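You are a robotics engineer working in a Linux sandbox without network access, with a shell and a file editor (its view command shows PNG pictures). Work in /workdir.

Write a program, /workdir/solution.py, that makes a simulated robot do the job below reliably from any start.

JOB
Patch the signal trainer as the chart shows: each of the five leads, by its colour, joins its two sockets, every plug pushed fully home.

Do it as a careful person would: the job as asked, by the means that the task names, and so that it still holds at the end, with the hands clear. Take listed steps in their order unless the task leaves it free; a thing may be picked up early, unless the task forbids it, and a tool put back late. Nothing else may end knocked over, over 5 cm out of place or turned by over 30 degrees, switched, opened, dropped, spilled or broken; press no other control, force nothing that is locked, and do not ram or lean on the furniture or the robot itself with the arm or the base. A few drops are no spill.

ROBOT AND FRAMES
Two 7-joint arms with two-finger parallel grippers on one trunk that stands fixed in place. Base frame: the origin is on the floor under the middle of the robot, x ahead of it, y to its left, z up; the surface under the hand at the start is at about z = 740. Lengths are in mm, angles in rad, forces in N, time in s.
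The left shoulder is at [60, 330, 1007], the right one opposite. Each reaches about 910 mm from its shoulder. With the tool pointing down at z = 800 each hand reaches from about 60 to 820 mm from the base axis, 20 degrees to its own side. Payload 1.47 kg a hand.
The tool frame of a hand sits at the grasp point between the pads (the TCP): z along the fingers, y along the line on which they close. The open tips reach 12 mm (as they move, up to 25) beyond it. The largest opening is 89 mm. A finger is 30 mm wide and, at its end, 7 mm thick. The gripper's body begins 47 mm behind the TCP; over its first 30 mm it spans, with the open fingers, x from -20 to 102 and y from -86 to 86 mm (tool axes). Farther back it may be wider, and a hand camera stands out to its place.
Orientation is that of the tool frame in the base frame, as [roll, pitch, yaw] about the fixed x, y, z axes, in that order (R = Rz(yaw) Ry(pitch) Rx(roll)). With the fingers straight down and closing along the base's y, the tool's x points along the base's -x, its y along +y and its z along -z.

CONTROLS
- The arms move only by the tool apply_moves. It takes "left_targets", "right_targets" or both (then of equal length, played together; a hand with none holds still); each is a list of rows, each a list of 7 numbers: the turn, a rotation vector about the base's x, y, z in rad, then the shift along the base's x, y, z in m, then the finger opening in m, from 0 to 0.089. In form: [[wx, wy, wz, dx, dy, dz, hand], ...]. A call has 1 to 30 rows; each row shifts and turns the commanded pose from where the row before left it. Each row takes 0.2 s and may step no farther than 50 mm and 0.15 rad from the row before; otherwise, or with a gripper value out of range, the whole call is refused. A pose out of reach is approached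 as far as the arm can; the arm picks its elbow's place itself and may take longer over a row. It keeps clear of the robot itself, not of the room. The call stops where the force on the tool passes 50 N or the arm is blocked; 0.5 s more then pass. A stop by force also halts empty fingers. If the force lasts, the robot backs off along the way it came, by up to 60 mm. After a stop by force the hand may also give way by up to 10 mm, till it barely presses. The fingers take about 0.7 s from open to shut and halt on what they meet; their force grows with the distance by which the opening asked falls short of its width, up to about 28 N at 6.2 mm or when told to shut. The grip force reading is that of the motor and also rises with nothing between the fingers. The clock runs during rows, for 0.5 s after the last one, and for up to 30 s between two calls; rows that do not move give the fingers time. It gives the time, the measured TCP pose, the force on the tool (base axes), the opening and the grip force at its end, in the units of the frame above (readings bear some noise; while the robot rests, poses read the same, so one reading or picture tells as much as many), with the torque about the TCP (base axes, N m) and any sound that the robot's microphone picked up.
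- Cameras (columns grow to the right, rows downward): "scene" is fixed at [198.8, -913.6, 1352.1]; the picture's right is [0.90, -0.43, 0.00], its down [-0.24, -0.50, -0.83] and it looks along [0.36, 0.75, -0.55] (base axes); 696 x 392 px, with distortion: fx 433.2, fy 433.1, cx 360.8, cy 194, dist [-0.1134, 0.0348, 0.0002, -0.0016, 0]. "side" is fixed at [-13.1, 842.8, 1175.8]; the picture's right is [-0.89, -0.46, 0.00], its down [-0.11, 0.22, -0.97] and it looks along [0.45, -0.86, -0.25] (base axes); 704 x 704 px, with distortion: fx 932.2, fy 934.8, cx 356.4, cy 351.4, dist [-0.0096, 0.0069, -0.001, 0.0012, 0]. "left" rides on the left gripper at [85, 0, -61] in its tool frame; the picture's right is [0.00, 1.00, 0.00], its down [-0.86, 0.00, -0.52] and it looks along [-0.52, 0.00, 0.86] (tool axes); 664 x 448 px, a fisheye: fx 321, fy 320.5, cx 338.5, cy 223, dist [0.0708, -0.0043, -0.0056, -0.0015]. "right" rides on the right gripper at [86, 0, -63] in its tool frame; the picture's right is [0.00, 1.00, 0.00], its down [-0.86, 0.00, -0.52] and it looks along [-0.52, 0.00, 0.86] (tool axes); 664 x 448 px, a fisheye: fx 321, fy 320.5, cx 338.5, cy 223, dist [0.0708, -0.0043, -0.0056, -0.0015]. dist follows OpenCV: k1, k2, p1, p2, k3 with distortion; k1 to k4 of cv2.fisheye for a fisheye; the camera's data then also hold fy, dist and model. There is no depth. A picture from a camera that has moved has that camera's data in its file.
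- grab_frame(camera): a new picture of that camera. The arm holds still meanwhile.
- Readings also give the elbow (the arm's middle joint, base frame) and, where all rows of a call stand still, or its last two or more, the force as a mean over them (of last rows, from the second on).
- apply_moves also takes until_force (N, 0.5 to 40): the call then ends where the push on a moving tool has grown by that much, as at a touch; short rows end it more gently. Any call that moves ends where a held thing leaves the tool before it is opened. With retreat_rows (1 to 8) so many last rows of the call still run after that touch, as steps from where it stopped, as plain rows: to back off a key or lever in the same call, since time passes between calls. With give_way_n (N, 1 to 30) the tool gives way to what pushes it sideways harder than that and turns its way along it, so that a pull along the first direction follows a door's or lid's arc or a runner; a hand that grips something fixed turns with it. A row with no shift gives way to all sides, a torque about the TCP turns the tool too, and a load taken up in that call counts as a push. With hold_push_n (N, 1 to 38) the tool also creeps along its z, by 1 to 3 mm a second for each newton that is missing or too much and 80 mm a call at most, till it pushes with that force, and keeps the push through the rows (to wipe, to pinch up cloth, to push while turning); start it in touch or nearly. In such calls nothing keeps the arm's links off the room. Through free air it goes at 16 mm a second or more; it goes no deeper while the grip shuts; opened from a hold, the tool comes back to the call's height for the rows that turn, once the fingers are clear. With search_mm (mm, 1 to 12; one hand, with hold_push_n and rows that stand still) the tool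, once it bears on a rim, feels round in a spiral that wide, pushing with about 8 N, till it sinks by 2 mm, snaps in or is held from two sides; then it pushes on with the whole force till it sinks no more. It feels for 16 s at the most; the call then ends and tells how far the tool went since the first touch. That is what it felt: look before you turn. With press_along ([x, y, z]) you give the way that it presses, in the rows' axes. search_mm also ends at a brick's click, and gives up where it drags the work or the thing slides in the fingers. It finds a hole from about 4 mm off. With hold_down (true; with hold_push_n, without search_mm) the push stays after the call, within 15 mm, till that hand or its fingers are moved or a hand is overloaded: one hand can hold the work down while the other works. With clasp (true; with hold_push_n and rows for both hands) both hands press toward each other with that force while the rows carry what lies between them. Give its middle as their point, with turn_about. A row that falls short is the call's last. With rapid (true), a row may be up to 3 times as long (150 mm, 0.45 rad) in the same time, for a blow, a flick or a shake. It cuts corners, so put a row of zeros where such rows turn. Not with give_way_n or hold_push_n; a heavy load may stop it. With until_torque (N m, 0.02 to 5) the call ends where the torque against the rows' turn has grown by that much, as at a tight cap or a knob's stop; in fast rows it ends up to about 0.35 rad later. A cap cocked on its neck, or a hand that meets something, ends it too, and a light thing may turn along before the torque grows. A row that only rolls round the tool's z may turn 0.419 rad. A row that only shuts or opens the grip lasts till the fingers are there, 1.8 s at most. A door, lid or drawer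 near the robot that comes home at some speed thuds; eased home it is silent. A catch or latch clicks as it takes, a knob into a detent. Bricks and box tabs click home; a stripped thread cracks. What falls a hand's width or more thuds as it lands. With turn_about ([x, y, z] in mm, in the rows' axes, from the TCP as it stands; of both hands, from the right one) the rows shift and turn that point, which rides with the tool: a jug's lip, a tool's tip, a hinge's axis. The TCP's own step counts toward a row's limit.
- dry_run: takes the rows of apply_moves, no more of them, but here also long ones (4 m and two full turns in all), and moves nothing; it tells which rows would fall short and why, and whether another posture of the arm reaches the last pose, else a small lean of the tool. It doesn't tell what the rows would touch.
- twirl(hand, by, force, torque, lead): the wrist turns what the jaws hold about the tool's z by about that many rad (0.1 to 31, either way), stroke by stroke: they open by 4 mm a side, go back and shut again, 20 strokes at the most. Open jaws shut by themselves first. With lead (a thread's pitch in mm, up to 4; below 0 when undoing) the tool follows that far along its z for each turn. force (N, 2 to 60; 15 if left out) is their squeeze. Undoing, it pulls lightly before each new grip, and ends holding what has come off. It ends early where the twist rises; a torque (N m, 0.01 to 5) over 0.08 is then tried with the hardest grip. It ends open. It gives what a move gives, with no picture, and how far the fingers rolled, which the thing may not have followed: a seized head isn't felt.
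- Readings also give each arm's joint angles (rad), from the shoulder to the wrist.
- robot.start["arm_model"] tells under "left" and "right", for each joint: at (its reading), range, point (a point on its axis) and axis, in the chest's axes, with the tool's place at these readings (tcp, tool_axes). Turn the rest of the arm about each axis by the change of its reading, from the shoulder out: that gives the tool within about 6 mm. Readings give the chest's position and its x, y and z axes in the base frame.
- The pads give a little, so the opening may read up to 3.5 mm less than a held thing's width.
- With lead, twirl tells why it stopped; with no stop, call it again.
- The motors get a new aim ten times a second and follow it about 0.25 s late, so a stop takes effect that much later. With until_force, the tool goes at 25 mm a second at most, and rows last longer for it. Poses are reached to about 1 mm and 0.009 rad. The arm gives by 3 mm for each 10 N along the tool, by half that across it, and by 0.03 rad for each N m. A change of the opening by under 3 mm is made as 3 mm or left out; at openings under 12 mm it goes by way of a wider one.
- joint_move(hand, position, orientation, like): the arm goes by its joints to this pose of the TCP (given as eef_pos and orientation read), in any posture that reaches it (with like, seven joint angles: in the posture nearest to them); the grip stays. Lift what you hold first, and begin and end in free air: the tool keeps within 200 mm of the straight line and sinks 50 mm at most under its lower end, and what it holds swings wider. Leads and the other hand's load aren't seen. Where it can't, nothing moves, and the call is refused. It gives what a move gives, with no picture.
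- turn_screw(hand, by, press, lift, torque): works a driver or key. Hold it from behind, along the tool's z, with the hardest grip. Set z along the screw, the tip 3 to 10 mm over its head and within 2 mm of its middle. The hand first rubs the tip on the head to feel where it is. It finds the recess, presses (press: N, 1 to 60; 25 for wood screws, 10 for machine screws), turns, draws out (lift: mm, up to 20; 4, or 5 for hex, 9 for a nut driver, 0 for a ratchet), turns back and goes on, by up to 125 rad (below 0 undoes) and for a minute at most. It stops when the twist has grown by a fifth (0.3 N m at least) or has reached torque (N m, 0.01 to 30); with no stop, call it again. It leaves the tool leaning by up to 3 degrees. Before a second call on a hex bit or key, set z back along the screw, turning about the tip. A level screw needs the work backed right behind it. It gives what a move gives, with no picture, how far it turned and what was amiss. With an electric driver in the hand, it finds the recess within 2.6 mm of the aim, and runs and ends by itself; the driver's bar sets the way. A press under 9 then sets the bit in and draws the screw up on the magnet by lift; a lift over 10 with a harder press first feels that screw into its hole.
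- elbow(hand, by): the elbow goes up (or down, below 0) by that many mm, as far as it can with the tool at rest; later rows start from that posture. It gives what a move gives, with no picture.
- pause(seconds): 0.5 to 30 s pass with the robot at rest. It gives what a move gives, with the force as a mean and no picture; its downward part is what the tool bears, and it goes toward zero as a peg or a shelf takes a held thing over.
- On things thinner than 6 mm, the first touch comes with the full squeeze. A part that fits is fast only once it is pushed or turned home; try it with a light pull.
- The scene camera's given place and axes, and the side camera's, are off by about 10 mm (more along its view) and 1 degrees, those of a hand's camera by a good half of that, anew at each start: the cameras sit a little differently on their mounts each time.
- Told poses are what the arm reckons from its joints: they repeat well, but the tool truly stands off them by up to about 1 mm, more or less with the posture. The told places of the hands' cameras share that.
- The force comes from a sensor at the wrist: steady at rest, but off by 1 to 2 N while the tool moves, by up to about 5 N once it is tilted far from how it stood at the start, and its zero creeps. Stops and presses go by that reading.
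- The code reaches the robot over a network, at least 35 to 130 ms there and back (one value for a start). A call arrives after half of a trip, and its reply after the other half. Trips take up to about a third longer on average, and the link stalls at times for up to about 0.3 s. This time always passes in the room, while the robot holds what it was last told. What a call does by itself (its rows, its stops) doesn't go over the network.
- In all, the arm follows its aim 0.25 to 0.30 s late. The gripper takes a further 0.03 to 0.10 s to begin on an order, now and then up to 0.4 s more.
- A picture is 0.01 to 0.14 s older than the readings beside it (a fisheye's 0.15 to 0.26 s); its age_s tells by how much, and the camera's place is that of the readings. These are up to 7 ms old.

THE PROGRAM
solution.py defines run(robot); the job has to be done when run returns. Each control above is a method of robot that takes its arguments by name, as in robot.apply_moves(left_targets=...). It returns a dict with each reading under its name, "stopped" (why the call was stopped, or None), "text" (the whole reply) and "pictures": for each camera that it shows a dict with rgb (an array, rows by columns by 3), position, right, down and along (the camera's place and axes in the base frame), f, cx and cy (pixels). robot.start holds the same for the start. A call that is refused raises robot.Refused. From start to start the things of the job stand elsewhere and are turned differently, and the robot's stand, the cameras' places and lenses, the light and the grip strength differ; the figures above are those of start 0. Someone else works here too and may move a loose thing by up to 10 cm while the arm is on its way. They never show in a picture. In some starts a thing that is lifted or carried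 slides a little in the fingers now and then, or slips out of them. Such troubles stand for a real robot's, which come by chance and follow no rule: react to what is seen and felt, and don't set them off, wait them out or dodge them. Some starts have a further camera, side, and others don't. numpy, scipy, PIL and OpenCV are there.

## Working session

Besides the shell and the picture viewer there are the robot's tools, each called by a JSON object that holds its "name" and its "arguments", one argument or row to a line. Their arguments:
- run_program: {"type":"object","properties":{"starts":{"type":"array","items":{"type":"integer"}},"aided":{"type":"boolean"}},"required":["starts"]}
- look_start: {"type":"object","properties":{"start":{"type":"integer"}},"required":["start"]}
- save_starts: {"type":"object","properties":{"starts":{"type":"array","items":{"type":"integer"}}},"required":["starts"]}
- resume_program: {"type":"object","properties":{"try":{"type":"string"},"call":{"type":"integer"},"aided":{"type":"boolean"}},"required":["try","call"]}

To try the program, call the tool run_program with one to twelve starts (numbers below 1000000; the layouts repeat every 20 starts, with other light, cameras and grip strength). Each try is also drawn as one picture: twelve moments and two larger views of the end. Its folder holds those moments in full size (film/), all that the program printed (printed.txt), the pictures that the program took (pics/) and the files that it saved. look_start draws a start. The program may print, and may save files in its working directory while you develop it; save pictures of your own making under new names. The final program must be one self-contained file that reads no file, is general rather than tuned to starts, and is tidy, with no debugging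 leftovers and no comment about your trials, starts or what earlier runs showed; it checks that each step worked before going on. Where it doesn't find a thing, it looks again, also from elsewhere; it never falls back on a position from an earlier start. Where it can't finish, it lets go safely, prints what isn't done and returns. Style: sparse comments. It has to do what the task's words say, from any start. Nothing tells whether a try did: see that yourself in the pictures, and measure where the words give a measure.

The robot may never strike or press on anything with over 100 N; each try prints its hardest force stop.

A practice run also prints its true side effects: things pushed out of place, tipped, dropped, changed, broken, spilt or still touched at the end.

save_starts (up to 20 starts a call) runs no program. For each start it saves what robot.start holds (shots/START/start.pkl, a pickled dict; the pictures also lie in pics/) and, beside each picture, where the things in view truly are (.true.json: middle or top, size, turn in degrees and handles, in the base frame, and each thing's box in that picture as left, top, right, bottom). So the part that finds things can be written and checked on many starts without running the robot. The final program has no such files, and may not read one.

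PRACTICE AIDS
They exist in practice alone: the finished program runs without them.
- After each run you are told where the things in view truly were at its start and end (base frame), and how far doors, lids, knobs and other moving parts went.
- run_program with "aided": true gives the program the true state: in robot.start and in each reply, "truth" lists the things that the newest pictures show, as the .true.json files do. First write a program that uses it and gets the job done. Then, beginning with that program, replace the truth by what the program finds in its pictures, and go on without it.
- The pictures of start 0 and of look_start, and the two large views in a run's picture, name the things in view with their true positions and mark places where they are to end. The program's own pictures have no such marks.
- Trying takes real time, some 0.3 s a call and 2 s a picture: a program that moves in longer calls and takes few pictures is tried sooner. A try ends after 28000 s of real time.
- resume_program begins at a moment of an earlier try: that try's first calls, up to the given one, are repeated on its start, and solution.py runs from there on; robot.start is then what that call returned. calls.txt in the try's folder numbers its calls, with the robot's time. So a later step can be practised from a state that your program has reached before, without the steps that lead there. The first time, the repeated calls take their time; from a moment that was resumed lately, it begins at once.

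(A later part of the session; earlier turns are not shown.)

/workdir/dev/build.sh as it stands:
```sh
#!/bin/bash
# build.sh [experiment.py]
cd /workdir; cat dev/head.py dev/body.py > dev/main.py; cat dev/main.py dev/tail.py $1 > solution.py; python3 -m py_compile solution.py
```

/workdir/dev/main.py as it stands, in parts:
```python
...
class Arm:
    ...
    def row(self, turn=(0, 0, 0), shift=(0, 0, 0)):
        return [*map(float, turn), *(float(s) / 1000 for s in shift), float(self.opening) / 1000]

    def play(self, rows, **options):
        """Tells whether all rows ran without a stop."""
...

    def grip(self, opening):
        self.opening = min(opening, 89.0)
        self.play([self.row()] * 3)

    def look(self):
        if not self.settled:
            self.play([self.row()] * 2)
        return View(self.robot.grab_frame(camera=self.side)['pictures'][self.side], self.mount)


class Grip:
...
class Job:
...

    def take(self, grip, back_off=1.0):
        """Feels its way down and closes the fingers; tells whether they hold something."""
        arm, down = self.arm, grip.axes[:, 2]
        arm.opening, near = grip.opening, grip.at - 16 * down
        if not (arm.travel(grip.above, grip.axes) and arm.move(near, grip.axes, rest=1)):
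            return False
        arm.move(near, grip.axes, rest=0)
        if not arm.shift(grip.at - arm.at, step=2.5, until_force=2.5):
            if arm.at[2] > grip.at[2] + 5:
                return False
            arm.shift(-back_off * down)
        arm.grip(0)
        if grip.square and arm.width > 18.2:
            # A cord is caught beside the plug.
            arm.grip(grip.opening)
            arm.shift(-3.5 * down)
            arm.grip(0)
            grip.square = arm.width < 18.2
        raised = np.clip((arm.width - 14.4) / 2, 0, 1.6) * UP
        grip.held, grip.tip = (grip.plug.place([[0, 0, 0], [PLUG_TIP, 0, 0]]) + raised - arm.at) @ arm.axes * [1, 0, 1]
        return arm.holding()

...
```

```bash
cd /workdir; cat > solution.py <<'EOF'
import numpy as np
def show(r):
    print({k: r[k] for k in ('time_s','right_eef_pos','right_orientation','right_wrist_force','right_grip_width','right_grasp_force','stopped') if k in r})
    print(r['text'][:600])
def run(robot):
    show(robot.start)
    show(robot.apply_moves(right_targets=[[0,0,0,0,0,0,0]]*3))
    robot.grab_frame(camera='right')
EOF
cat dev/tail.py | head -60
```

```text
# ---- development logging
import pickle as _pk, time as _tm, traceback as _tb
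np.set_printoptions(precision=1, suppress=True, legacy='1.25', linewidth=200)
_G = [None]; _F = None; _LOG = []; _J = [None]; _N = [0]; _DEPTH = [0]
def _P(*a): print('  ' * _DEPTH[0], *a, file=_F, flush=True)
def _s(x):
    if isinstance(x, Plug): return f'{x.colour}{x.at}@{np.degrees(x.yaw):.0f}/{x.score:.2f}'
    if isinstance(x, Grip): return f'Grip(sq={x.square},turn={np.degrees(x.turn):.0f},lean={np.degrees(np.arccos(min(1,-x.axes[2,2]))):.0f},w={x.opening},z={x.at[2]:.1f},held={getattr(x,"held",None)})'
    if isinstance(x, list) and len(x) > 10: return f'[{len(x)}]'
    if isinstance(x, (list, tuple)): return '[' + ', '.join(map(_s, x)) + ']'
    if isinstance(x, dict): return str(list(x))
    if isinstance(x, (View, Job, Panel)): return ''
    if isinstance(x, float): return f'{x:.2f}'
    return str(x)
def _wrap(f, name, enter):
    def g(*a, **k):
        if enter: _P('>', name, *map(_s, a)); _DEPTH[0] += 1
        t = _tm.process_time()
        if name == 'take': _G[0] = a[1]
        try: r = f(*a, **k)
        finally: _DEPTH[0] -= enter
        j = _J[0]; extra = ''
        if name in ('calibrate', 'track_panel') and j.panel: extra = f'{j.panel.middle} {np.degrees(j.panel.yaw):.2f} ' + (f'{j.arm.mount[:3]}' if name == 'calibrate' else '')
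        if name == 'survey': extra = _s(j.lying)
        if name == 'take': extra = _s(a[1])
        if name == 'push_home': extra = str(j.arm.snapped)
        if name == 'fit_mount': r_ = r[2]
        else: r_ = r
        _P('<', name, *([] if enter else map(_s, a[-1:] if name == 'standing_proud' else [])), '=', _s(r_), extra, f'cpu{_tm.process_time()-t:.1f}' if _tm.process_time()-t > 2 else '')
        return r
    return g
class _Spy:
    def __init__(s, r): s.r = r; s.start = r.start; s.Refused = r.Refused
    def __getattr__(s, name):
        def call(**k):
            try: r = getattr(s.r, name)(**k)
            except s.Refused as e: _P('REFUSED', name, str(e)[:300]); raise
            _N[0] += 1; j = _J[0]
            if name == 'grab_frame':
                a = j.arm; tag = [f.name for f in _tb.extract_stack() if f.name in vars(Job) and f.name != 'look_from'][-1]
                p = dict(r['pictures'][k['camera']]); p['rgb'] = cv2.imencode('.png', p['rgb'])[1]
                _LOG.append(dict(call=_N[0], tag=tag, pic=p, at=a.at, axes=a.axes, width=a.width, mount=a.mount, truth=r.get('truth'), filled=set(j.filled), panel=j.panel and (j.panel.middle, j.panel.yaw), grip=_G[0] and (_G[0].plug.colour, getattr(_G[0], 'held', None))))
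                _P(f'#{_N[0]} PIC {len(_LOG)-1} {tag}')
            elif name != 'dry_run':
                side = 'left' if 'left_targets' in k else 'right'
                text = [l for l in r['text'].split('\n') if not l.startswith(('left', 'right', 'chest', 'time', 'done')) and l.strip()]
                o = {x: y for x, y in k.items() if not x.endswith('targets') and x not in ('turn_about', 'press_along', 'position', 'orientation', 'like')}
                _P(f'#{_N[0]} t{r["time_s"]:.0f} {side[0]} n{len(k.get(side+"_targets",[]))}', np.array(r[side+'_eef_pos']), 'F', np.array(r.get(side+'_mean force', r[side+'_wrist_force'])), 'w', r[side+'_grip_width'], 'J', np.array(r[side+'_joint angles'])[[0,2,6]], o or '', ' | '.join(text)[:260])
            return r
        return call
for _n in _ENTER if '_ENTER' in globals() else 'calibrate survey aim take set_down insert patch_one inspect secure line_up enter push_home drag haul_in'.split():
    if hasattr(Job, _n): setattr(Job, _n, _wrap(getattr(Job, _n), _n, 1))
for _n in 'track_panel plan free_spot choose'.split():
    if hasattr(Job, _n): setattr(Job, _n, _wrap(getattr(Job, _n), _n, 0))
for _n in 'fit_mount standing_proud pose_in_hand'.split():
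    if _n in globals(): globals()[_n] = _wrap(globals()[_n], _n, 0)
def run(robot):
    global _F, MOST_TRIES
```

{"name": "resume_program", "arguments": {
  "try": "032_start7000",
  "call": 56
}}

```text
start 7000: the program ran to its end; ended at 98 s after 2 calls; force stops 1, the hardest at 50 N; side effects: blue patch a is still touched; picture: runs/033_start7000/film.png
truly, at the start (base frame, mm): red patch lead middle [484.0, -251.0, 743.0]; red patch plug middle [478.0, -64.0, 747.0], turned -32.0 degrees; red patch plug middle [499.0, -438.0, 747.0], turned -147.0 degrees; blue patch lead middle [503.0, -242.0, 744.0]; blue patch plug middle [512.0, -63.0, 747.0], turned -151.0 degrees; blue patch plug middle [463.0, -417.0, 747.0], turned -122.0 degrees; yellow patch lead middle [390.0, -175.0, 743.0]; yellow patch plug middle [415.0, 11.0, 747.0], turned 4.0 degrees; yellow patch plug middle [366.0, -362.0, 747.0], turned 155.0 degrees; green patch lead middle [408.0, -276.0, 743.0]; green patch plug middle [420.0, -89.0, 747.0], turned 138.0 degrees; green patch plug middle [401.0, -464.0, 747.0], turned 33.0 degrees; white patch lead middle [321.0, -231.0, 743.0]; white patch plug middle [330.0, -43.0, 747.0], turned 2.0 degrees; white patch plug middle [310.0, -419.0, 747.0], turned 171.0 degrees; brass thumb nut middle [369.0, 18.0, 747.0], turned -90.0 degrees
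truly, at the end (base frame, mm): red patch lead middle [484.0, -251.0, 743.0]; red patch plug middle [478.0, -64.0, 747.0], turned 66.0 degrees; red patch plug middle [499.0, -438.0, 747.0], turned -133.0 degrees; blue patch lead middle [476.0, -271.0, 753.0]; blue patch plug middle [506.0, -103.0, 748.0], turned 68.0 degrees; blue patch plug middle [577.0, -366.0, 786.0], turned 157.0 degrees; yellow patch lead middle [390.0, -175.0, 743.0]; yellow patch plug middle [415.0, 11.0, 747.0], turned 4.0 degrees; yellow patch plug middle [366.0, -362.0, 747.0], turned 155.0 degrees; green patch lead middle [408.0, -276.0, 743.0]; green patch plug middle [420.0, -89.0, 747.0], turned 138.0 degrees; green patch plug middle [401.0, -464.0, 747.0], turned 33.0 degrees; white patch lead middle [321.0, -231.0, 743.0]; white patch plug middle [330.0, -43.0, 747.0], turned 2.0 degrees; white patch plug middle [310.0, -419.0, 747.0], turned 171.0 degrees; iron yoke middle [459.0, 50.0, 753.0], turned -90.0 degrees
{'time_s': 97.2, 'right_eef_pos': [504.6, -106.0, 773.1], 'right_orientation': [-3.141, -0.003, 2.73], 'right_wrist_force': [0.4, -0.2, 0.0], 'right_grip_width': 54.4, 'right_grasp_force': 0.0, 'stopped': None}
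time_s: 97.2
left_eef_pos: [379.9, 330.0, 1130.2]
left_orientation: [3.138, 0.002, -2.358]
left_wrist_force: [-0.1, 0.2, -0.6]
left_ft_torque: [-0.02, 0.0, 0.01]
left_grip_width: 88.8
left_grasp_force: 0.1
left_joint angles: [0.333, -0.524, -0.229, 2.042, -0.117, 1.613, -2.227]
left_elbow: [-33.0, 375.0, 1285.9]
right_eef_pos: [504.6, -106.0, 773.1]
right_orientation: [-3.141, -0.003, 2.73]
right_wrist_force: [0.4, -0.2, 0.0]
right_ft_torque: [0.02, 0.08, 0.0]
right_grip_width: 54.4
right_grasp_force: 0.0
right_joint angles: [0.686, 0.41, -0.22, 2.129, 0.154, 0.62, -2.374]
right_elbow: [193.8,
{'time_s': 98.2, 'right_eef_pos': [505.6, -105.9, 775.6], 'right_orientation': [-3.14, -0.003, 2.73], 'right_wrist_force': [-0.9, -0.4, 5.0], 'right_grip_width': 26.4, 'right_grasp_force': 26.3, 'stopped': 'stopped in row 1 (right hand): the force on the tool passed its limit at 50 N (the readings are from after the stop); the commanded pose is now the measured one'}
time_s: 98.2
left_eef_pos: [379.9, 330.1, 1130.2]
left_orientation: [3.14, 0.002, -2.358]
left_wrist_force: [-0.2, 0.3, -0.2]
left_mean force: [-0.12, 0.17, -0.47]
left_ft_torque: [-0.04, -0.02, 0.0]
left_grip_width: 88.8
left_grasp_force: 0.1
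left_joint angles: [0.333, -0.524, -0.229, 2.042, -0.117, 1.613, -2.227]
left_elbow: [-33.0, 375.0, 1285.9]
right_eef_pos: [505.6, -105.9, 775.6]
right_orientation: [-3.14, -0.003, 2.73]
right_wrist_force: [-0.9, -0.4, 5.0]
right_mean force: [-0.57, -0.24, 2.48]
right_ft_torque: [-0.12, 0.09, 0.01]
right_grip_width: 26.4
right_grasp_force: 26.3
right_joi
```

```bash
cd /workdir; cat > solution.py <<'EOF'
import numpy as np
def show(r):
    print(r['time_s'], r['right_eef_pos'], r.get('right_mean force', r['right_wrist_force']), r['right_grip_width'], r['right_grasp_force'], r['stopped'])
def run(robot):
    show(robot.start)
    for w in (50, 46, 42, 38, 34, 30, 26, 22, 0):
        show(robot.apply_moves(right_targets=[[0,0,0,0,0,0,w/1000]]*2))
    robot.grab_frame(camera='right')
    show(robot.apply_moves(right_targets=[[0,0,0,0,0,0.02,0]]*3))
    robot.grab_frame(camera='right')
EOF
```

```text
(no output)
```

{"name": "resume_program", "arguments": {
  "try": "032_start7000",
  "call": 56
}}

```text
start 7000: the program ran to its end; ended at 109 s after 12 calls; force stops 0; side effects: blue patch a is still touched; picture: runs/034_start7000/film.png
truly, at the start (base frame, mm): red patch lead middle [484.0, -251.0, 743.0]; red patch plug middle [478.0, -64.0, 747.0], turned -32.0 degrees; red patch plug middle [499.0, -438.0, 747.0], turned -147.0 degrees; blue patch lead middle [503.0, -242.0, 744.0]; blue patch plug middle [512.0, -63.0, 747.0], turned -151.0 degrees; blue patch plug middle [463.0, -417.0, 747.0], turned -122.0 degrees; yellow patch lead middle [390.0, -175.0, 743.0]; yellow patch plug middle [415.0, 11.0, 747.0], turned 4.0 degrees; yellow patch plug middle [366.0, -362.0, 747.0], turned 155.0 degrees; green patch lead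 middle [408.0, -276.0, 743.0]; green patch plug middle [420.0, -89.0, 747.0], turned 138.0 degrees; green patch plug middle [401.0, -464.0, 747.0], turned 33.0 degrees; white patch lead middle [321.0, -231.0, 743.0]; white patch plug middle [330.0, -43.0, 747.0], turned 2.0 degrees; white patch plug middle [310.0, -419.0, 747.0], turned 171.0 degrees; brass thumb nut middle [369.0, 18.0, 747.0], turned -90.0 degrees
truly, at the end (base frame, mm): red patch lead middle [484.0, -251.0, 743.0]; red patch plug middle [478.0, -64.0, 747.0], turned -14.0 degrees; red patch plug middle [499.0, -438.0, 747.0], turned 169.0 degrees; blue patch lead middle [477.0, -267.0, 775.0]; blue patch plug middle [505.0, -103.0, 806.0], turned 25.0 degrees; blue patch plug middle [577.0, -366.0, 786.0], turned 146.0 degrees; yellow patch lead middle [390.0, -175.0, 743.0]; yellow patch plug middle [415.0, 11.0, 747.0], turned 4.0 degrees; yellow patch plug middle [366.0, -362.0, 747.0], turned 155.0 degrees; green patch lead middle [408.0, -276.0, 743.0]; green patch plug middle [420.0, -89.0, 747.0], turned 138.0 degrees; green patch plug middle [401.0, -464.0, 747.0], turned 33.0 degrees; white patch lead middle [321.0, -231.0, 743.0]; white patch plug middle [330.0, -43.0, 747.0], turned 2.0 degrees; white patch plug middle [310.0, -419.0, 747.0], turned 171.0 degrees; iron yoke middle [459.0, 50.0, 753.0], turned -90.0 degrees
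97.2 [504.6, -106.0, 773.1] [0.4, -0.2, 0.0] 54.4 0.0 None
98.3 [505.4, -106.4, 773.2] [0.09, -0.1, -0.21] 50.4 0.0 None
99.5 [505.4, -106.4, 773.2] [0.03, -0.11, -0.27] 46.4 0.0 None
100.7 [505.4, -106.4, 773.2] [0.03, -0.16, -0.26] 42.4 0.0 None
101.6 [505.5, -106.3, 773.4] [0.12, -0.13, 0.06] 38.4 0.3 None
103.1 [505.4, -106.2, 775.4] [-0.47, 0.34, 2.31] 31.2 0.0 stopped in row 2 (right hand): the held thing left the tool; the commanded pose is now the measured one
104.3 [505.8, -106.0, 775.7] [-0.2, 0.02, 1.51] 30.0 0.2 None
105.5 [505.7, -106.3, 776.2] [-0.36, -0.39, 2.0] 26.4 15.3 None
106.4 [505.7, -106.3, 776.2] [-0.54, -0.31, 2.47] 26.4 16.1 None
107.6 [505.8, -106.3, 776.2] [-0.51, -0.33, 2.49] 26.4 27.2 None
108.8 [505.2, -106.7, 835.0] [0.0, 0.2, -0.8] 26.4 27.2 None
```

```bash
cd /workdir; python3 - <<'EOF'
s = open('dev/body.py').read()
h = open('dev/head.py').read()
print('def grip' in s, 'def take' in s)
old = """        self.play([self.row()] * 3)

    def look(self):"""
new = """        self.play([self.row()] * 3)

    def shut(self):
        \"\"\"From wide open it goes in steps, since the tips sink as they close and may land on a plug.\"\"\"
        for opening in [*np.arange(self.opening - 10, 26, -4), 0]:
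            self.grip(opening)

    def look(self):"""
assert s.count(old) == 1
s = s.replace(old, new)
assert s.count("arm.grip(0)") == 2
s = s.replace("arm.grip(0)", "arm.shut()")
open('dev/body.py', 'w').write(s)
EOF
dev/build.sh; diff dev/main.py dev/final_032.py; grep -l "w=54" runs/0[23]*/log.txt | sed 's/.*runs.//; s/.log.txt//' | tr '\n' ' '; echo; grep -h "< take.*w=54" runs/0[23]*/log.txt | cut -c1-120 | sort | uniq -c | sort -rn | head -30; for f in runs/0{28,29,30,31}*/log.txt; do n=$(grep -c "< take.*w=54" $f); [ $n -gt 0 ] && echo $f $n; done
```

```text
True True
571,575d570
<     def shut(self):
<         """From wide open it goes in steps, since the tips sink as they close and may land on a plug."""
<         for opening in [*np.arange(self.opening - 10, 26, -4), 0]:
<             self.grip(opening)
< 
833c828
<         arm.shut()
---
>         arm.grip(0)
838c833
<             arm.shut()
---
>             arm.grip(0)
022_start226 022_start230 025_start240 025_start243 028_start260 028_start263 028_start266 028_start271 029_start280 029_start283 029_start286 029_start291 029_start296 029_start299 030_start288 030_start289 
      1    < take = True Grip(sq=False,turn=90,lean=0,w=54,z=773.6,held=[-2.  -0.  27.5]) 
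      1    < take = True Grip(sq=False,turn=90,lean=0,w=54,z=773.6,held=[ 1.3 -0.  27.3]) 
      1    < take = True Grip(sq=False,turn=90,lean=0,w=54,z=769.6,held=[ 2.2 -0.  27.1]) 
      1    < take = True Grip(sq=False,turn=90,lean=0,w=54,z=769.6,held=[ 2.1 -0.  27.5]) 
      1    < take = True Grip(sq=False,turn=-90,lean=0,w=54,z=773.6,held=[-0.  0. 27.]) 
      1    < take = True Grip(sq=False,turn=-90,lean=0,w=54,z=773.6,held=[ 0.6  0.  27.5]) 
      1    < take = True Grip(sq=False,turn=-90,lean=0,w=54,z=769.6,held=[-0.4  0.  26.9]) 
      1    < take = True Grip(sq=False,turn=-90,lean=0,w=54,z=769.6,held=[ 1.   0.  26.5]) 
      1    < take = True Grip(sq=False,turn=-90,lean=0,w=54,z=769.6,held=[ 0.9  0.  27.8]) 
      1    < take = True Grip(sq=False,turn=-90,lean=0,w=54,z=769.6,held=[ 0.4  0.  27.2]) 
      1    < take = True Grip(sq=False,turn=-90,lean=0,w=54,z=769.6,held=[ 0.3  0.  27.7]) 
      1    < take = True Grip(sq=False,turn=-80,lean=0,w=54,z=773.6,held=[-6.9  0.  27.5]) 
      1    < take = True Grip(sq=False,turn=-80,lean=0,w=54,z=773.6,held=[-1.   0.  26.6]) 
      1    < take = True Grip(sq=False,turn=-80,lean=0,w=54,z=769.6,held=[-12.5   0.   27.8]) 
      1    < take = False Grip(sq=False,turn=-80,lean=0,w=54,z=773.6,held=[-13.3   0.   31.7]) 
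      1    < take = False Grip(sq=False,turn=-80,lean=0,w=54,z=769.6,held=None) 
runs/028_start260/log.txt 1
runs/028_start263/log.txt 1
runs/028_start266/log.txt 1
runs/028_start271/log.txt 1
runs/029_start280/log.txt 1
runs/029_start283/log.txt 1
runs/029_start286/log.txt 1
runs/029_start291/log.txt 1
runs/029_start299/log.txt 1
runs/030_start288/log.txt 1
runs/030_start289/log.txt 1
```

{"name": "run_program", "arguments": {
  "starts": [7000,20020,20003,20006,20011,20019,20008,20009]
}}

```text
start 7000: the program ran to its end; ended at 759 s after 392 calls; force stops 0; side effects: none; picture: runs/035_start7000/film.png
truly, at the start (base frame, mm): red patch lead middle [484.0, -251.0, 743.0]; red patch plug middle [478.0, -64.0, 747.0], turned -32.0 degrees; red patch plug middle [499.0, -438.0, 747.0], turned -147.0 degrees; blue patch lead middle [503.0, -242.0, 744.0]; blue patch plug middle [512.0, -63.0, 747.0], turned -151.0 degrees; blue patch plug middle [463.0, -417.0, 747.0], turned -122.0 degrees; yellow patch lead middle [390.0, -175.0, 743.0]; yellow patch plug middle [415.0, 11.0, 747.0], turned 4.0 degrees; yellow patch plug middle [366.0, -362.0, 747.0], turned 155.0 degrees; green patch lead middle [408.0, -276.0, 743.0]; green patch plug middle [420.0, -89.0, 747.0], turned 138.0 degrees; green patch plug middle [401.0, -464.0, 747.0], turned 33.0 degrees; white patch lead middle [321.0, -231.0, 743.0]; white patch plug middle [330.0, -43.0, 747.0], turned 2.0 degrees; white patch plug middle [310.0, -419.0, 747.0], turned 171.0 degrees; brass thumb nut middle [369.0, 18.0, 747.0], turned -90.0 degrees
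truly, at the end (base frame, mm): red patch lead middle [512.0, -211.0, 764.0]; red patch plug middle [547.0, -122.0, 786.0], turned -77.0 degrees; red patch plug middle [573.0, -331.0, 786.0], turned 101.0 degrees; blue patch lead middle [518.0, -252.0, 764.0]; blue patch plug middle [552.0, -157.0, 786.0], turned -81.0 degrees; blue patch plug middle [577.0, -365.0, 786.0], turned 100.0 degrees; yellow patch lead middle [461.0, -255.0, 765.0]; yellow patch plug middle [560.0, -227.0, 786.0], turned -51.0 degrees; yellow patch plug middle [564.0, -261.0, 786.0], turned 129.0 degrees; green patch lead middle [478.0, -359.0, 763.0]; green patch plug middle [569.0, -296.0, 786.0], turned 55.0 degrees; green patch plug middle [581.0, -400.0, 786.0], turned -112.0 degrees; white patch lead middle [486.0, -462.0, 765.0]; white patch plug middle [586.0, -435.0, 786.0], turned -178.0 degrees; white patch plug middle [590.0, -470.0, 786.0], turned 129.0 degrees; signal trainer middle [631.0, -271.0, 795.0], turned -83.0 degrees
10 [2, 3, 2, 2, 2]

start 20020: the program ran to its end; ended at 792 s after 387 calls; force stops 1, the hardest at 50 N; side effects: none; picture: runs/035_start20020/film.png
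truly, at the start (base frame, mm): red patch lead middle [484.0, -252.0, 743.0]; red patch plug middle [478.0, -64.0, 747.0], turned -32.0 degrees; red patch plug middle [499.0, -438.0, 747.0], turned -147.0 degrees; blue patch lead middle [503.0, -242.0, 744.0]; blue patch plug middle [512.0, -63.0, 747.0], turned -151.0 degrees; blue patch plug middle [463.0, -417.0, 747.0], turned -122.0 degrees; yellow patch lead middle [390.0, -176.0, 743.0]; yellow patch plug middle [415.0, 11.0, 747.0], turned 4.0 degrees; yellow patch plug middle [366.0, -362.0, 747.0], turned 155.0 degrees; green patch lead middle [408.0, -276.0, 743.0]; green patch plug middle [420.0, -89.0, 747.0], turned 138.0 degrees; green patch plug middle [401.0, -464.0, 747.0], turned 33.0 degrees; white patch lead middle [320.0, -231.0, 743.0]; white patch plug middle [330.0, -44.0, 747.0], turned 2.0 degrees; white patch plug middle [310.0, -419.0, 747.0], turned 171.0 degrees; brass thumb nut middle [369.0, 18.0, 747.0], turned -90.0 degrees
truly, at the end (base frame, mm): red patch lead middle [511.0, -211.0, 764.0]; red patch plug middle [547.0, -123.0, 786.0], turned -80.0 degrees; red patch plug middle [573.0, -331.0, 786.0], turned 100.0 degrees; blue patch lead middle [517.0, -252.0, 763.0]; blue patch plug middle [552.0, -157.0, 786.0], turned -81.0 degrees; blue patch plug middle [577.0, -366.0, 786.0], turned 100.0 degrees; yellow patch lead middle [461.0, -255.0, 765.0]; yellow patch plug middle [560.0, -227.0, 786.0], turned -11.0 degrees; yellow patch plug middle [564.0, -262.0, 786.0], turned 144.0 degrees; green patch lead middle [478.0, -359.0, 763.0]; green patch plug middle [569.0, -296.0, 786.0], turned -49.0 degrees; green patch plug middle [581.0, -401.0, 786.0], turned -118.0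 degrees; white patch lead middle [486.0, -462.0, 765.0]; white patch plug middle [586.0, -435.0, 786.0], turned -51.0 degrees; white patch plug middle [590.0, -470.0, 786.0], turned -171.0 degrees; signal trainer middle [631.0, -271.0, 795.0], turned -83.0 degrees
10 [2, 3, 2, 2, 2]

start 20003: the program ran to its end; ended at 724 s after 379 calls; force stops 0; side effects: none; picture: runs/035_start20003/film.png
truly, at the start (base frame, mm): red patch lead middle [625.0, -148.0, 743.0]; red patch plug middle [665.0, 36.0, 747.0], turned -9.0 degrees; red patch plug middle [584.0, -331.0, 747.0], turned 0.0 degrees; blue patch lead middle [572.0, -251.0, 743.0]; blue patch plug middle [564.0, -63.0, 747.0], turned 109.0 degrees; blue patch plug middle [582.0, -439.0, 747.0], turned 92.0 degrees; yellow patch lead middle [453.0, -132.0, 743.0]; yellow patch plug middle [424.0, 54.0, 747.0], turned 12.0 degrees; yellow patch plug middle [480.0, -317.0, 747.0], turned -177.0 degrees; green patch lead middle [506.0, -212.0, 743.0]; green patch plug middle [508.0, -24.0, 747.0], turned 178.0 degrees; green patch plug middle [504.0, -400.0, 747.0], turned 5.0 degrees; white patch lead middle [411.0, -218.0, 743.0]; white patch plug middle [419.0, -30.0, 747.0], turned 2.0 degrees; white patch plug middle [403.0, -406.0, 747.0], turned 172.0 degrees; brass thumb nut middle [469.0, 68.0, 747.0], turned -90.0 degrees
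truly, at the end (base frame, mm): red patch lead middle [615.0, -174.0, 762.0]; red patch plug middle [652.0, -87.0, 786.0], turned -80.0 degrees; red patch plug middle [670.0, -296.0, 786.0], turned 101.0 degrees; blue patch lead middle [621.0, -214.0, 765.0]; blue patch plug middle [655.0, -122.0, 786.0], turned -82.0 degrees; blue patch plug middle [673.0, -331.0, 786.0], turned 98.0 degrees; yellow patch lead middle [561.0, -218.0, 765.0]; yellow patch plug middle [661.0, -191.0, 786.0], turned 73.0 degrees; yellow patch plug middle [664.0, -226.0, 786.0], turned -110.0 degrees; green patch lead middle [574.0, -320.0, 763.0]; green patch plug middle [667.0, -261.0, 786.0], turned 37.0 degrees; green patch plug middle [676.0, -366.0, 786.0], turned 173.0 degrees; white patch lead middle [579.0, -424.0, 765.0]; white patch plug middle [679.0, -401.0, 786.0], turned -83.0 degrees; white patch plug middle [682.0, -436.0, 786.0], turned -164.0 degrees; signal trainer middle [730.0, -238.0, 795.0], turned -85.0 degrees
10 [3, 2, 2, 2, 2]

start 20006: the program ran to its end; ended at 756 s after 391 calls; force stops 0; side effects: none; picture: runs/035_start20006/film.png
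truly, at the start (base frame, mm): red patch lead middle [535.0, -203.0, 743.0]; red patch plug middle [537.0, -15.0, 747.0], turned -4.0 degrees; red patch plug middle [533.0, -391.0, 747.0], turned 179.0 degrees; blue patch lead middle [493.0, -194.0, 743.0]; blue patch plug middle [490.0, -6.0, 747.0], turned -170.0 degrees; blue patch plug middle [497.0, -382.0, 747.0], turned -7.0 degrees; yellow patch lead middle [421.0, -182.0, 743.0]; yellow patch plug middle [417.0, 6.0, 747.0], turned 4.0 degrees; yellow patch plug middle [425.0, -370.0, 747.0], turned 175.0 degrees; green patch lead middle [460.0, -230.0, 743.0]; green patch plug middle [460.0, -42.0, 747.0], turned -156.0 degrees; green patch plug middle [460.0, -418.0, 747.0], turned -20.0 degrees; white patch lead middle [379.0, -211.0, 743.0]; white patch plug middle [364.0, -24.0, 747.0], turned 9.0 degrees; white patch plug middle [393.0, -399.0, 747.0], turned 178.0 degrees; iron yoke middle [509.0, 100.0, 753.0], turned -90.0 degrees
truly, at the end (base frame, mm): red patch lead middle [516.0, -152.0, 766.0]; red patch plug middle [620.0, -64.0, 786.0], turned -63.0 degrees; red patch plug middle [582.0, -271.0, 786.0], turned -119.0 degrees; blue patch lead middle [555.0, -179.0, 765.0]; blue patch plug middle [614.0, -99.0, 786.0], turned -97.0 degrees; blue patch plug middle [576.0, -305.0, 786.0], turned 83.0 degrees; yellow patch lead middle [499.0, -162.0, 765.0]; yellow patch plug middle [601.0, -168.0, 786.0], turned 43.0 degrees; yellow patch plug middle [595.0, -202.0, 786.0], turned 139.0 degrees; green patch lead middle [507.0, -243.0, 766.0]; green patch plug middle [589.0, -236.0, 786.0], turned -81.0 degrees; green patch plug middle [570.0, -340.0, 786.0], turned 90.0 degrees; white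 patch lead middle [461.0, -371.0, 765.0]; white patch plug middle [564.0, -374.0, 786.0], turned -89.0 degrees; white patch plug middle [557.0, -409.0, 786.0], turned -138.0 degrees; signal trainer middle [656.0, -231.0, 795.0], turned -100.0 degrees
10 [3, 2, 2, 2, 2]

start 20011: the program ran to its end; ended at 808 s after 413 calls; force stops 0; side effects: none; picture: runs/035_start20011/film.png
truly, at the start (base frame, mm): red patch lead middle [619.0, -186.0, 743.0]; red patch plug middle [633.0, 1.0, 747.0], turned -7.0 degrees; red patch plug middle [604.0, -373.0, 747.0], turned 175.0 degrees; blue patch lead middle [571.0, -203.0, 743.0]; blue patch plug middle [586.0, -16.0, 747.0], turned -176.0 degrees; blue patch plug middle [555.0, -390.0, 747.0], turned -13.0 degrees; yellow patch lead middle [467.0, -226.0, 743.0]; yellow patch plug middle [467.0, -38.0, 747.0], turned 3.0 degrees; yellow patch plug middle [467.0, -414.0, 747.0], turned 174.0 degrees; green patch lead middle [519.0, -221.0, 743.0]; green patch plug middle [526.0, -34.0, 747.0], turned 177.0 degrees; green patch plug middle [513.0, -409.0, 747.0], turned 3.0 degrees; white patch lead middle [404.0, -189.0, 743.0]; white patch plug middle [406.0, -1.0, 747.0], turned 4.0 degrees; white patch plug middle [400.0, -377.0, 747.0], turned 173.0 degrees; brass thumb nut middle [469.0, 68.0, 747.0], turned -90.0 degrees
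truly, at the end (base frame, mm): red patch lead middle [588.0, -130.0, 762.0]; red patch plug middle [680.0, -33.0, 786.0], turned 78.0 degrees; red patch plug middle [664.0, -242.0, 786.0], turned 122.0 degrees; blue patch lead middle [586.0, -166.0, 764.0]; blue patch plug middle [677.0, -68.0, 786.0], turned -61.0 degrees; blue patch plug middle [662.0, -277.0, 786.0], turned -152.0 degrees; yellow patch lead middle [569.0, -147.0, 769.0]; yellow patch plug middle [672.0, -138.0, 786.0], turned -38.0 degrees; yellow patch plug middle [670.0, -173.0, 786.0], turned 89.0 degrees; green patch lead middle [585.0, -223.0, 770.0]; green patch plug middle [667.0, -207.0, 786.0], turned -85.0 degrees; green patch plug middle [659.0, -312.0, 786.0], turned 99.0 degrees; white patch lead middle [554.0, -355.0, 765.0]; white patch plug middle [657.0, -347.0, 786.0], turned -61.0 degrees; white patch plug middle [654.0, -382.0, 786.0], turned 125.0 degrees; signal trainer middle [733.0, -195.0, 795.0], turned -94.0 degrees
10 [4, 2, 2, 2, 2]

start 20019: the program ran to its end; ended at 1398 s after 707 calls; force stops 0; side effects: none; picture: runs/035_start20019/film.png
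truly, at the start (base frame, mm): red patch lead middle [511.0, -122.0, 743.0]; red patch plug middle [516.0, 66.0, 747.0], turned -5.0 degrees; red patch plug middle [505.0, -310.0, 747.0], turned 178.0 degrees; blue patch lead middle [520.0, -265.0, 743.0]; blue patch plug middle [525.0, -77.0, 747.0], turned -173.0 degrees; blue patch plug middle [516.0, -453.0, 747.0], turned -10.0 degrees; yellow patch lead middle [373.0, -230.0, 743.0]; yellow patch plug middle [373.0, -42.0, 747.0], turned -19.0 degrees; yellow patch plug middle [373.0, -418.0, 747.0], turned -165.0 degrees; green patch lead middle [428.0, -221.0, 743.0]; green patch plug middle [430.0, -33.0, 747.0], turned 179.0 degrees; green patch plug middle [427.0, -409.0, 747.0], turned 5.0 degrees; white patch lead middle [320.0, -213.0, 743.0]; white patch plug middle [306.0, -26.0, 747.0], turned 9.0 degrees; white patch plug middle [334.0, -401.0, 747.0], turned 178.0 degrees; brass thumb nut middle [369.0, 68.0, 747.0], turned -90.0 degrees
truly, at the end (base frame, mm): red patch lead middle [504.0, -136.0, 787.0]; red patch plug middle [570.0, -42.0, 786.0], turned 83.0 degrees; red patch plug middle [585.0, -251.0, 786.0], turned 97.0 degrees; blue patch lead middle [492.0, -185.0, 758.0]; blue patch plug middle [530.0, -88.0, 750.0], turned -133.0 degrees; blue patch plug middle [587.0, -286.0, 786.0], turned -89.0 degrees; yellow patch lead middle [483.0, -176.0, 818.0]; yellow patch plug middle [577.0, -146.0, 786.0], turned -78.0 degrees; yellow patch plug middle [580.0, -181.0, 786.0], turned -102.0 degrees; green patch lead middle [488.0, -268.0, 778.0]; green patch plug middle [582.0, -216.0, 786.0], turned -1.0 degrees; green patch plug middle [590.0, -321.0, 786.0], turned 107.0 degrees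; white patch lead middle [492.0, -379.0, 765.0]; white patch plug middle [592.0, -356.0, 786.0], turned 75.0 degrees; white patch plug middle [595.0, -391.0, 786.0], turned 114.0 degrees; signal trainer middle [646.0, -194.0, 795.0], turned -86.0 degrees
9 [3, 8, 2, 2, 2]

start 20008: the program ran to its end; ended at 851 s after 412 calls; force stops 0; side effects: none; picture: runs/035_start20008/film.png
truly, at the start (base frame, mm): red patch lead middle [615.0, -239.0, 743.0]; red patch plug middle [622.0, -51.0, 747.0], turned -8.0 degrees; red patch plug middle [604.0, -426.0, 747.0], turned 170.0 degrees; blue patch lead middle [562.0, -306.0, 744.0]; blue patch plug middle [607.0, -124.0, 747.0], turned 179.0 degrees; blue patch plug middle [503.0, -483.0, 747.0], turned -72.0 degrees; yellow patch lead middle [423.0, -330.0, 743.0]; yellow patch plug middle [423.0, -142.0, 747.0], turned -19.0 degrees; yellow patch plug middle [423.0, -518.0, 747.0], turned -165.0 degrees; green patch lead middle [531.0, -354.0, 743.0]; green patch plug middle [515.0, -176.0, 747.0], turned -57.0 degrees; green patch plug middle [544.0, -534.0, 747.0], turned -29.0 degrees; white patch lead middle [380.0, -310.0, 743.0]; white patch plug middle [387.0, -122.0, 747.0], turned 3.0 degrees; white patch plug middle [373.0, -497.0, 747.0], turned 171.0 degrees; brass thumb nut middle [419.0, -32.0, 747.0], turned -90.0 degrees
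truly, at the end (base frame, mm): red patch lead middle [609.0, -228.0, 762.0]; red patch plug middle [653.0, -144.0, 786.0], turned -85.0 degrees; red patch plug middle [653.0, -354.0, 786.0], turned 95.0 degrees; blue patch lead middle [612.0, -268.0, 765.0]; blue patch plug middle [653.0, -179.0, 786.0], turned -88.0 degrees; blue patch plug middle [653.0, -389.0, 786.0], turned 92.0 degrees; yellow patch lead middle [551.0, -267.0, 765.0]; yellow patch plug middle [653.0, -249.0, 786.0], turned 38.0 degrees; yellow patch plug middle [653.0, -284.0, 786.0], turned 134.0 degrees; green patch lead middle [555.0, -372.0, 764.0]; green patch plug middle [653.0, -319.0, 786.0], turned 31.0 degrees; green patch plug middle [653.0, -424.0, 786.0], turned -154.0 degrees; white patch lead middle [551.0, -474.0, 765.0]; white patch plug middle [653.0, -459.0, 786.0], turned 99.0 degrees; white patch plug middle [653.0, -494.0, 786.0], turned -124.0 degrees; signal trainer middle [718.0, -302.0, 795.0], turned -90.0 degrees
10 [4, 2, 2, 2, 2]

start 20009: the program ran to its end; ended at 756 s after 393 calls; force stops 0; side effects: none; picture: runs/035_start20009/film.png
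truly, at the start (base frame, mm): red patch lead middle [592.0, -235.0, 743.0]; red patch plug middle [579.0, -47.0, 747.0], turned 1.0 degrees; red patch plug middle [605.0, -422.0, 747.0], turned -177.0 degrees; blue patch lead middle [548.0, -210.0, 743.0]; blue patch plug middle [546.0, -22.0, 747.0], turned -171.0 degrees; blue patch plug middle [551.0, -398.0, 747.0], turned -8.0 degrees; yellow patch lead middle [473.0, -230.0, 743.0]; yellow patch plug middle [473.0, -42.0, 747.0], turned -19.0 degrees; yellow patch plug middle [473.0, -418.0, 747.0], turned -165.0 degrees; green patch lead middle [510.0, -205.0, 743.0]; green patch plug middle [512.0, -17.0, 747.0], turned 179.0 degrees; green patch plug middle [509.0, -393.0, 747.0], turned 5.0 degrees; white patch lead middle [408.0, -217.0, 743.0]; white patch plug middle [416.0, -29.0, 747.0], turned 2.0 degrees; white patch plug middle [400.0, -405.0, 747.0], turned 171.0 degrees; brass thumb nut middle [469.0, 68.0, 747.0], turned -90.0 degrees
truly, at the end (base frame, mm): red patch lead middle [564.0, -186.0, 771.0]; red patch plug middle [630.0, -64.0, 786.0], turned 82.0 degrees; red patch plug middle [649.0, -273.0, 786.0], turned 110.0 degrees; blue patch lead middle [590.0, -195.0, 762.0]; blue patch plug middle [633.0, -99.0, 786.0], turned -133.0 degrees; blue patch plug middle [652.0, -308.0, 786.0], turned 108.0 degrees; yellow patch lead middle [541.0, -194.0, 763.0]; yellow patch plug middle [640.0, -169.0, 786.0], turned 38.0 degrees; yellow patch plug middle [643.0, -204.0, 786.0], turned 102.0 degrees; green patch lead middle [553.0, -299.0, 766.0]; green patch plug middle [646.0, -238.0, 786.0], turned 75.0 degrees; green patch plug middle [655.0, -343.0, 786.0], turned 114.0 degrees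; white patch lead middle [558.0, -402.0, 765.0]; white patch plug middle [659.0, -378.0, 786.0], turned 19.0 degrees; white patch plug middle [662.0, -413.0, 786.0], turned 128.0 degrees; signal trainer middle [709.0, -215.0, 795.0], turned -85.0 degrees
10 [3, 2, 2, 2, 2]
```

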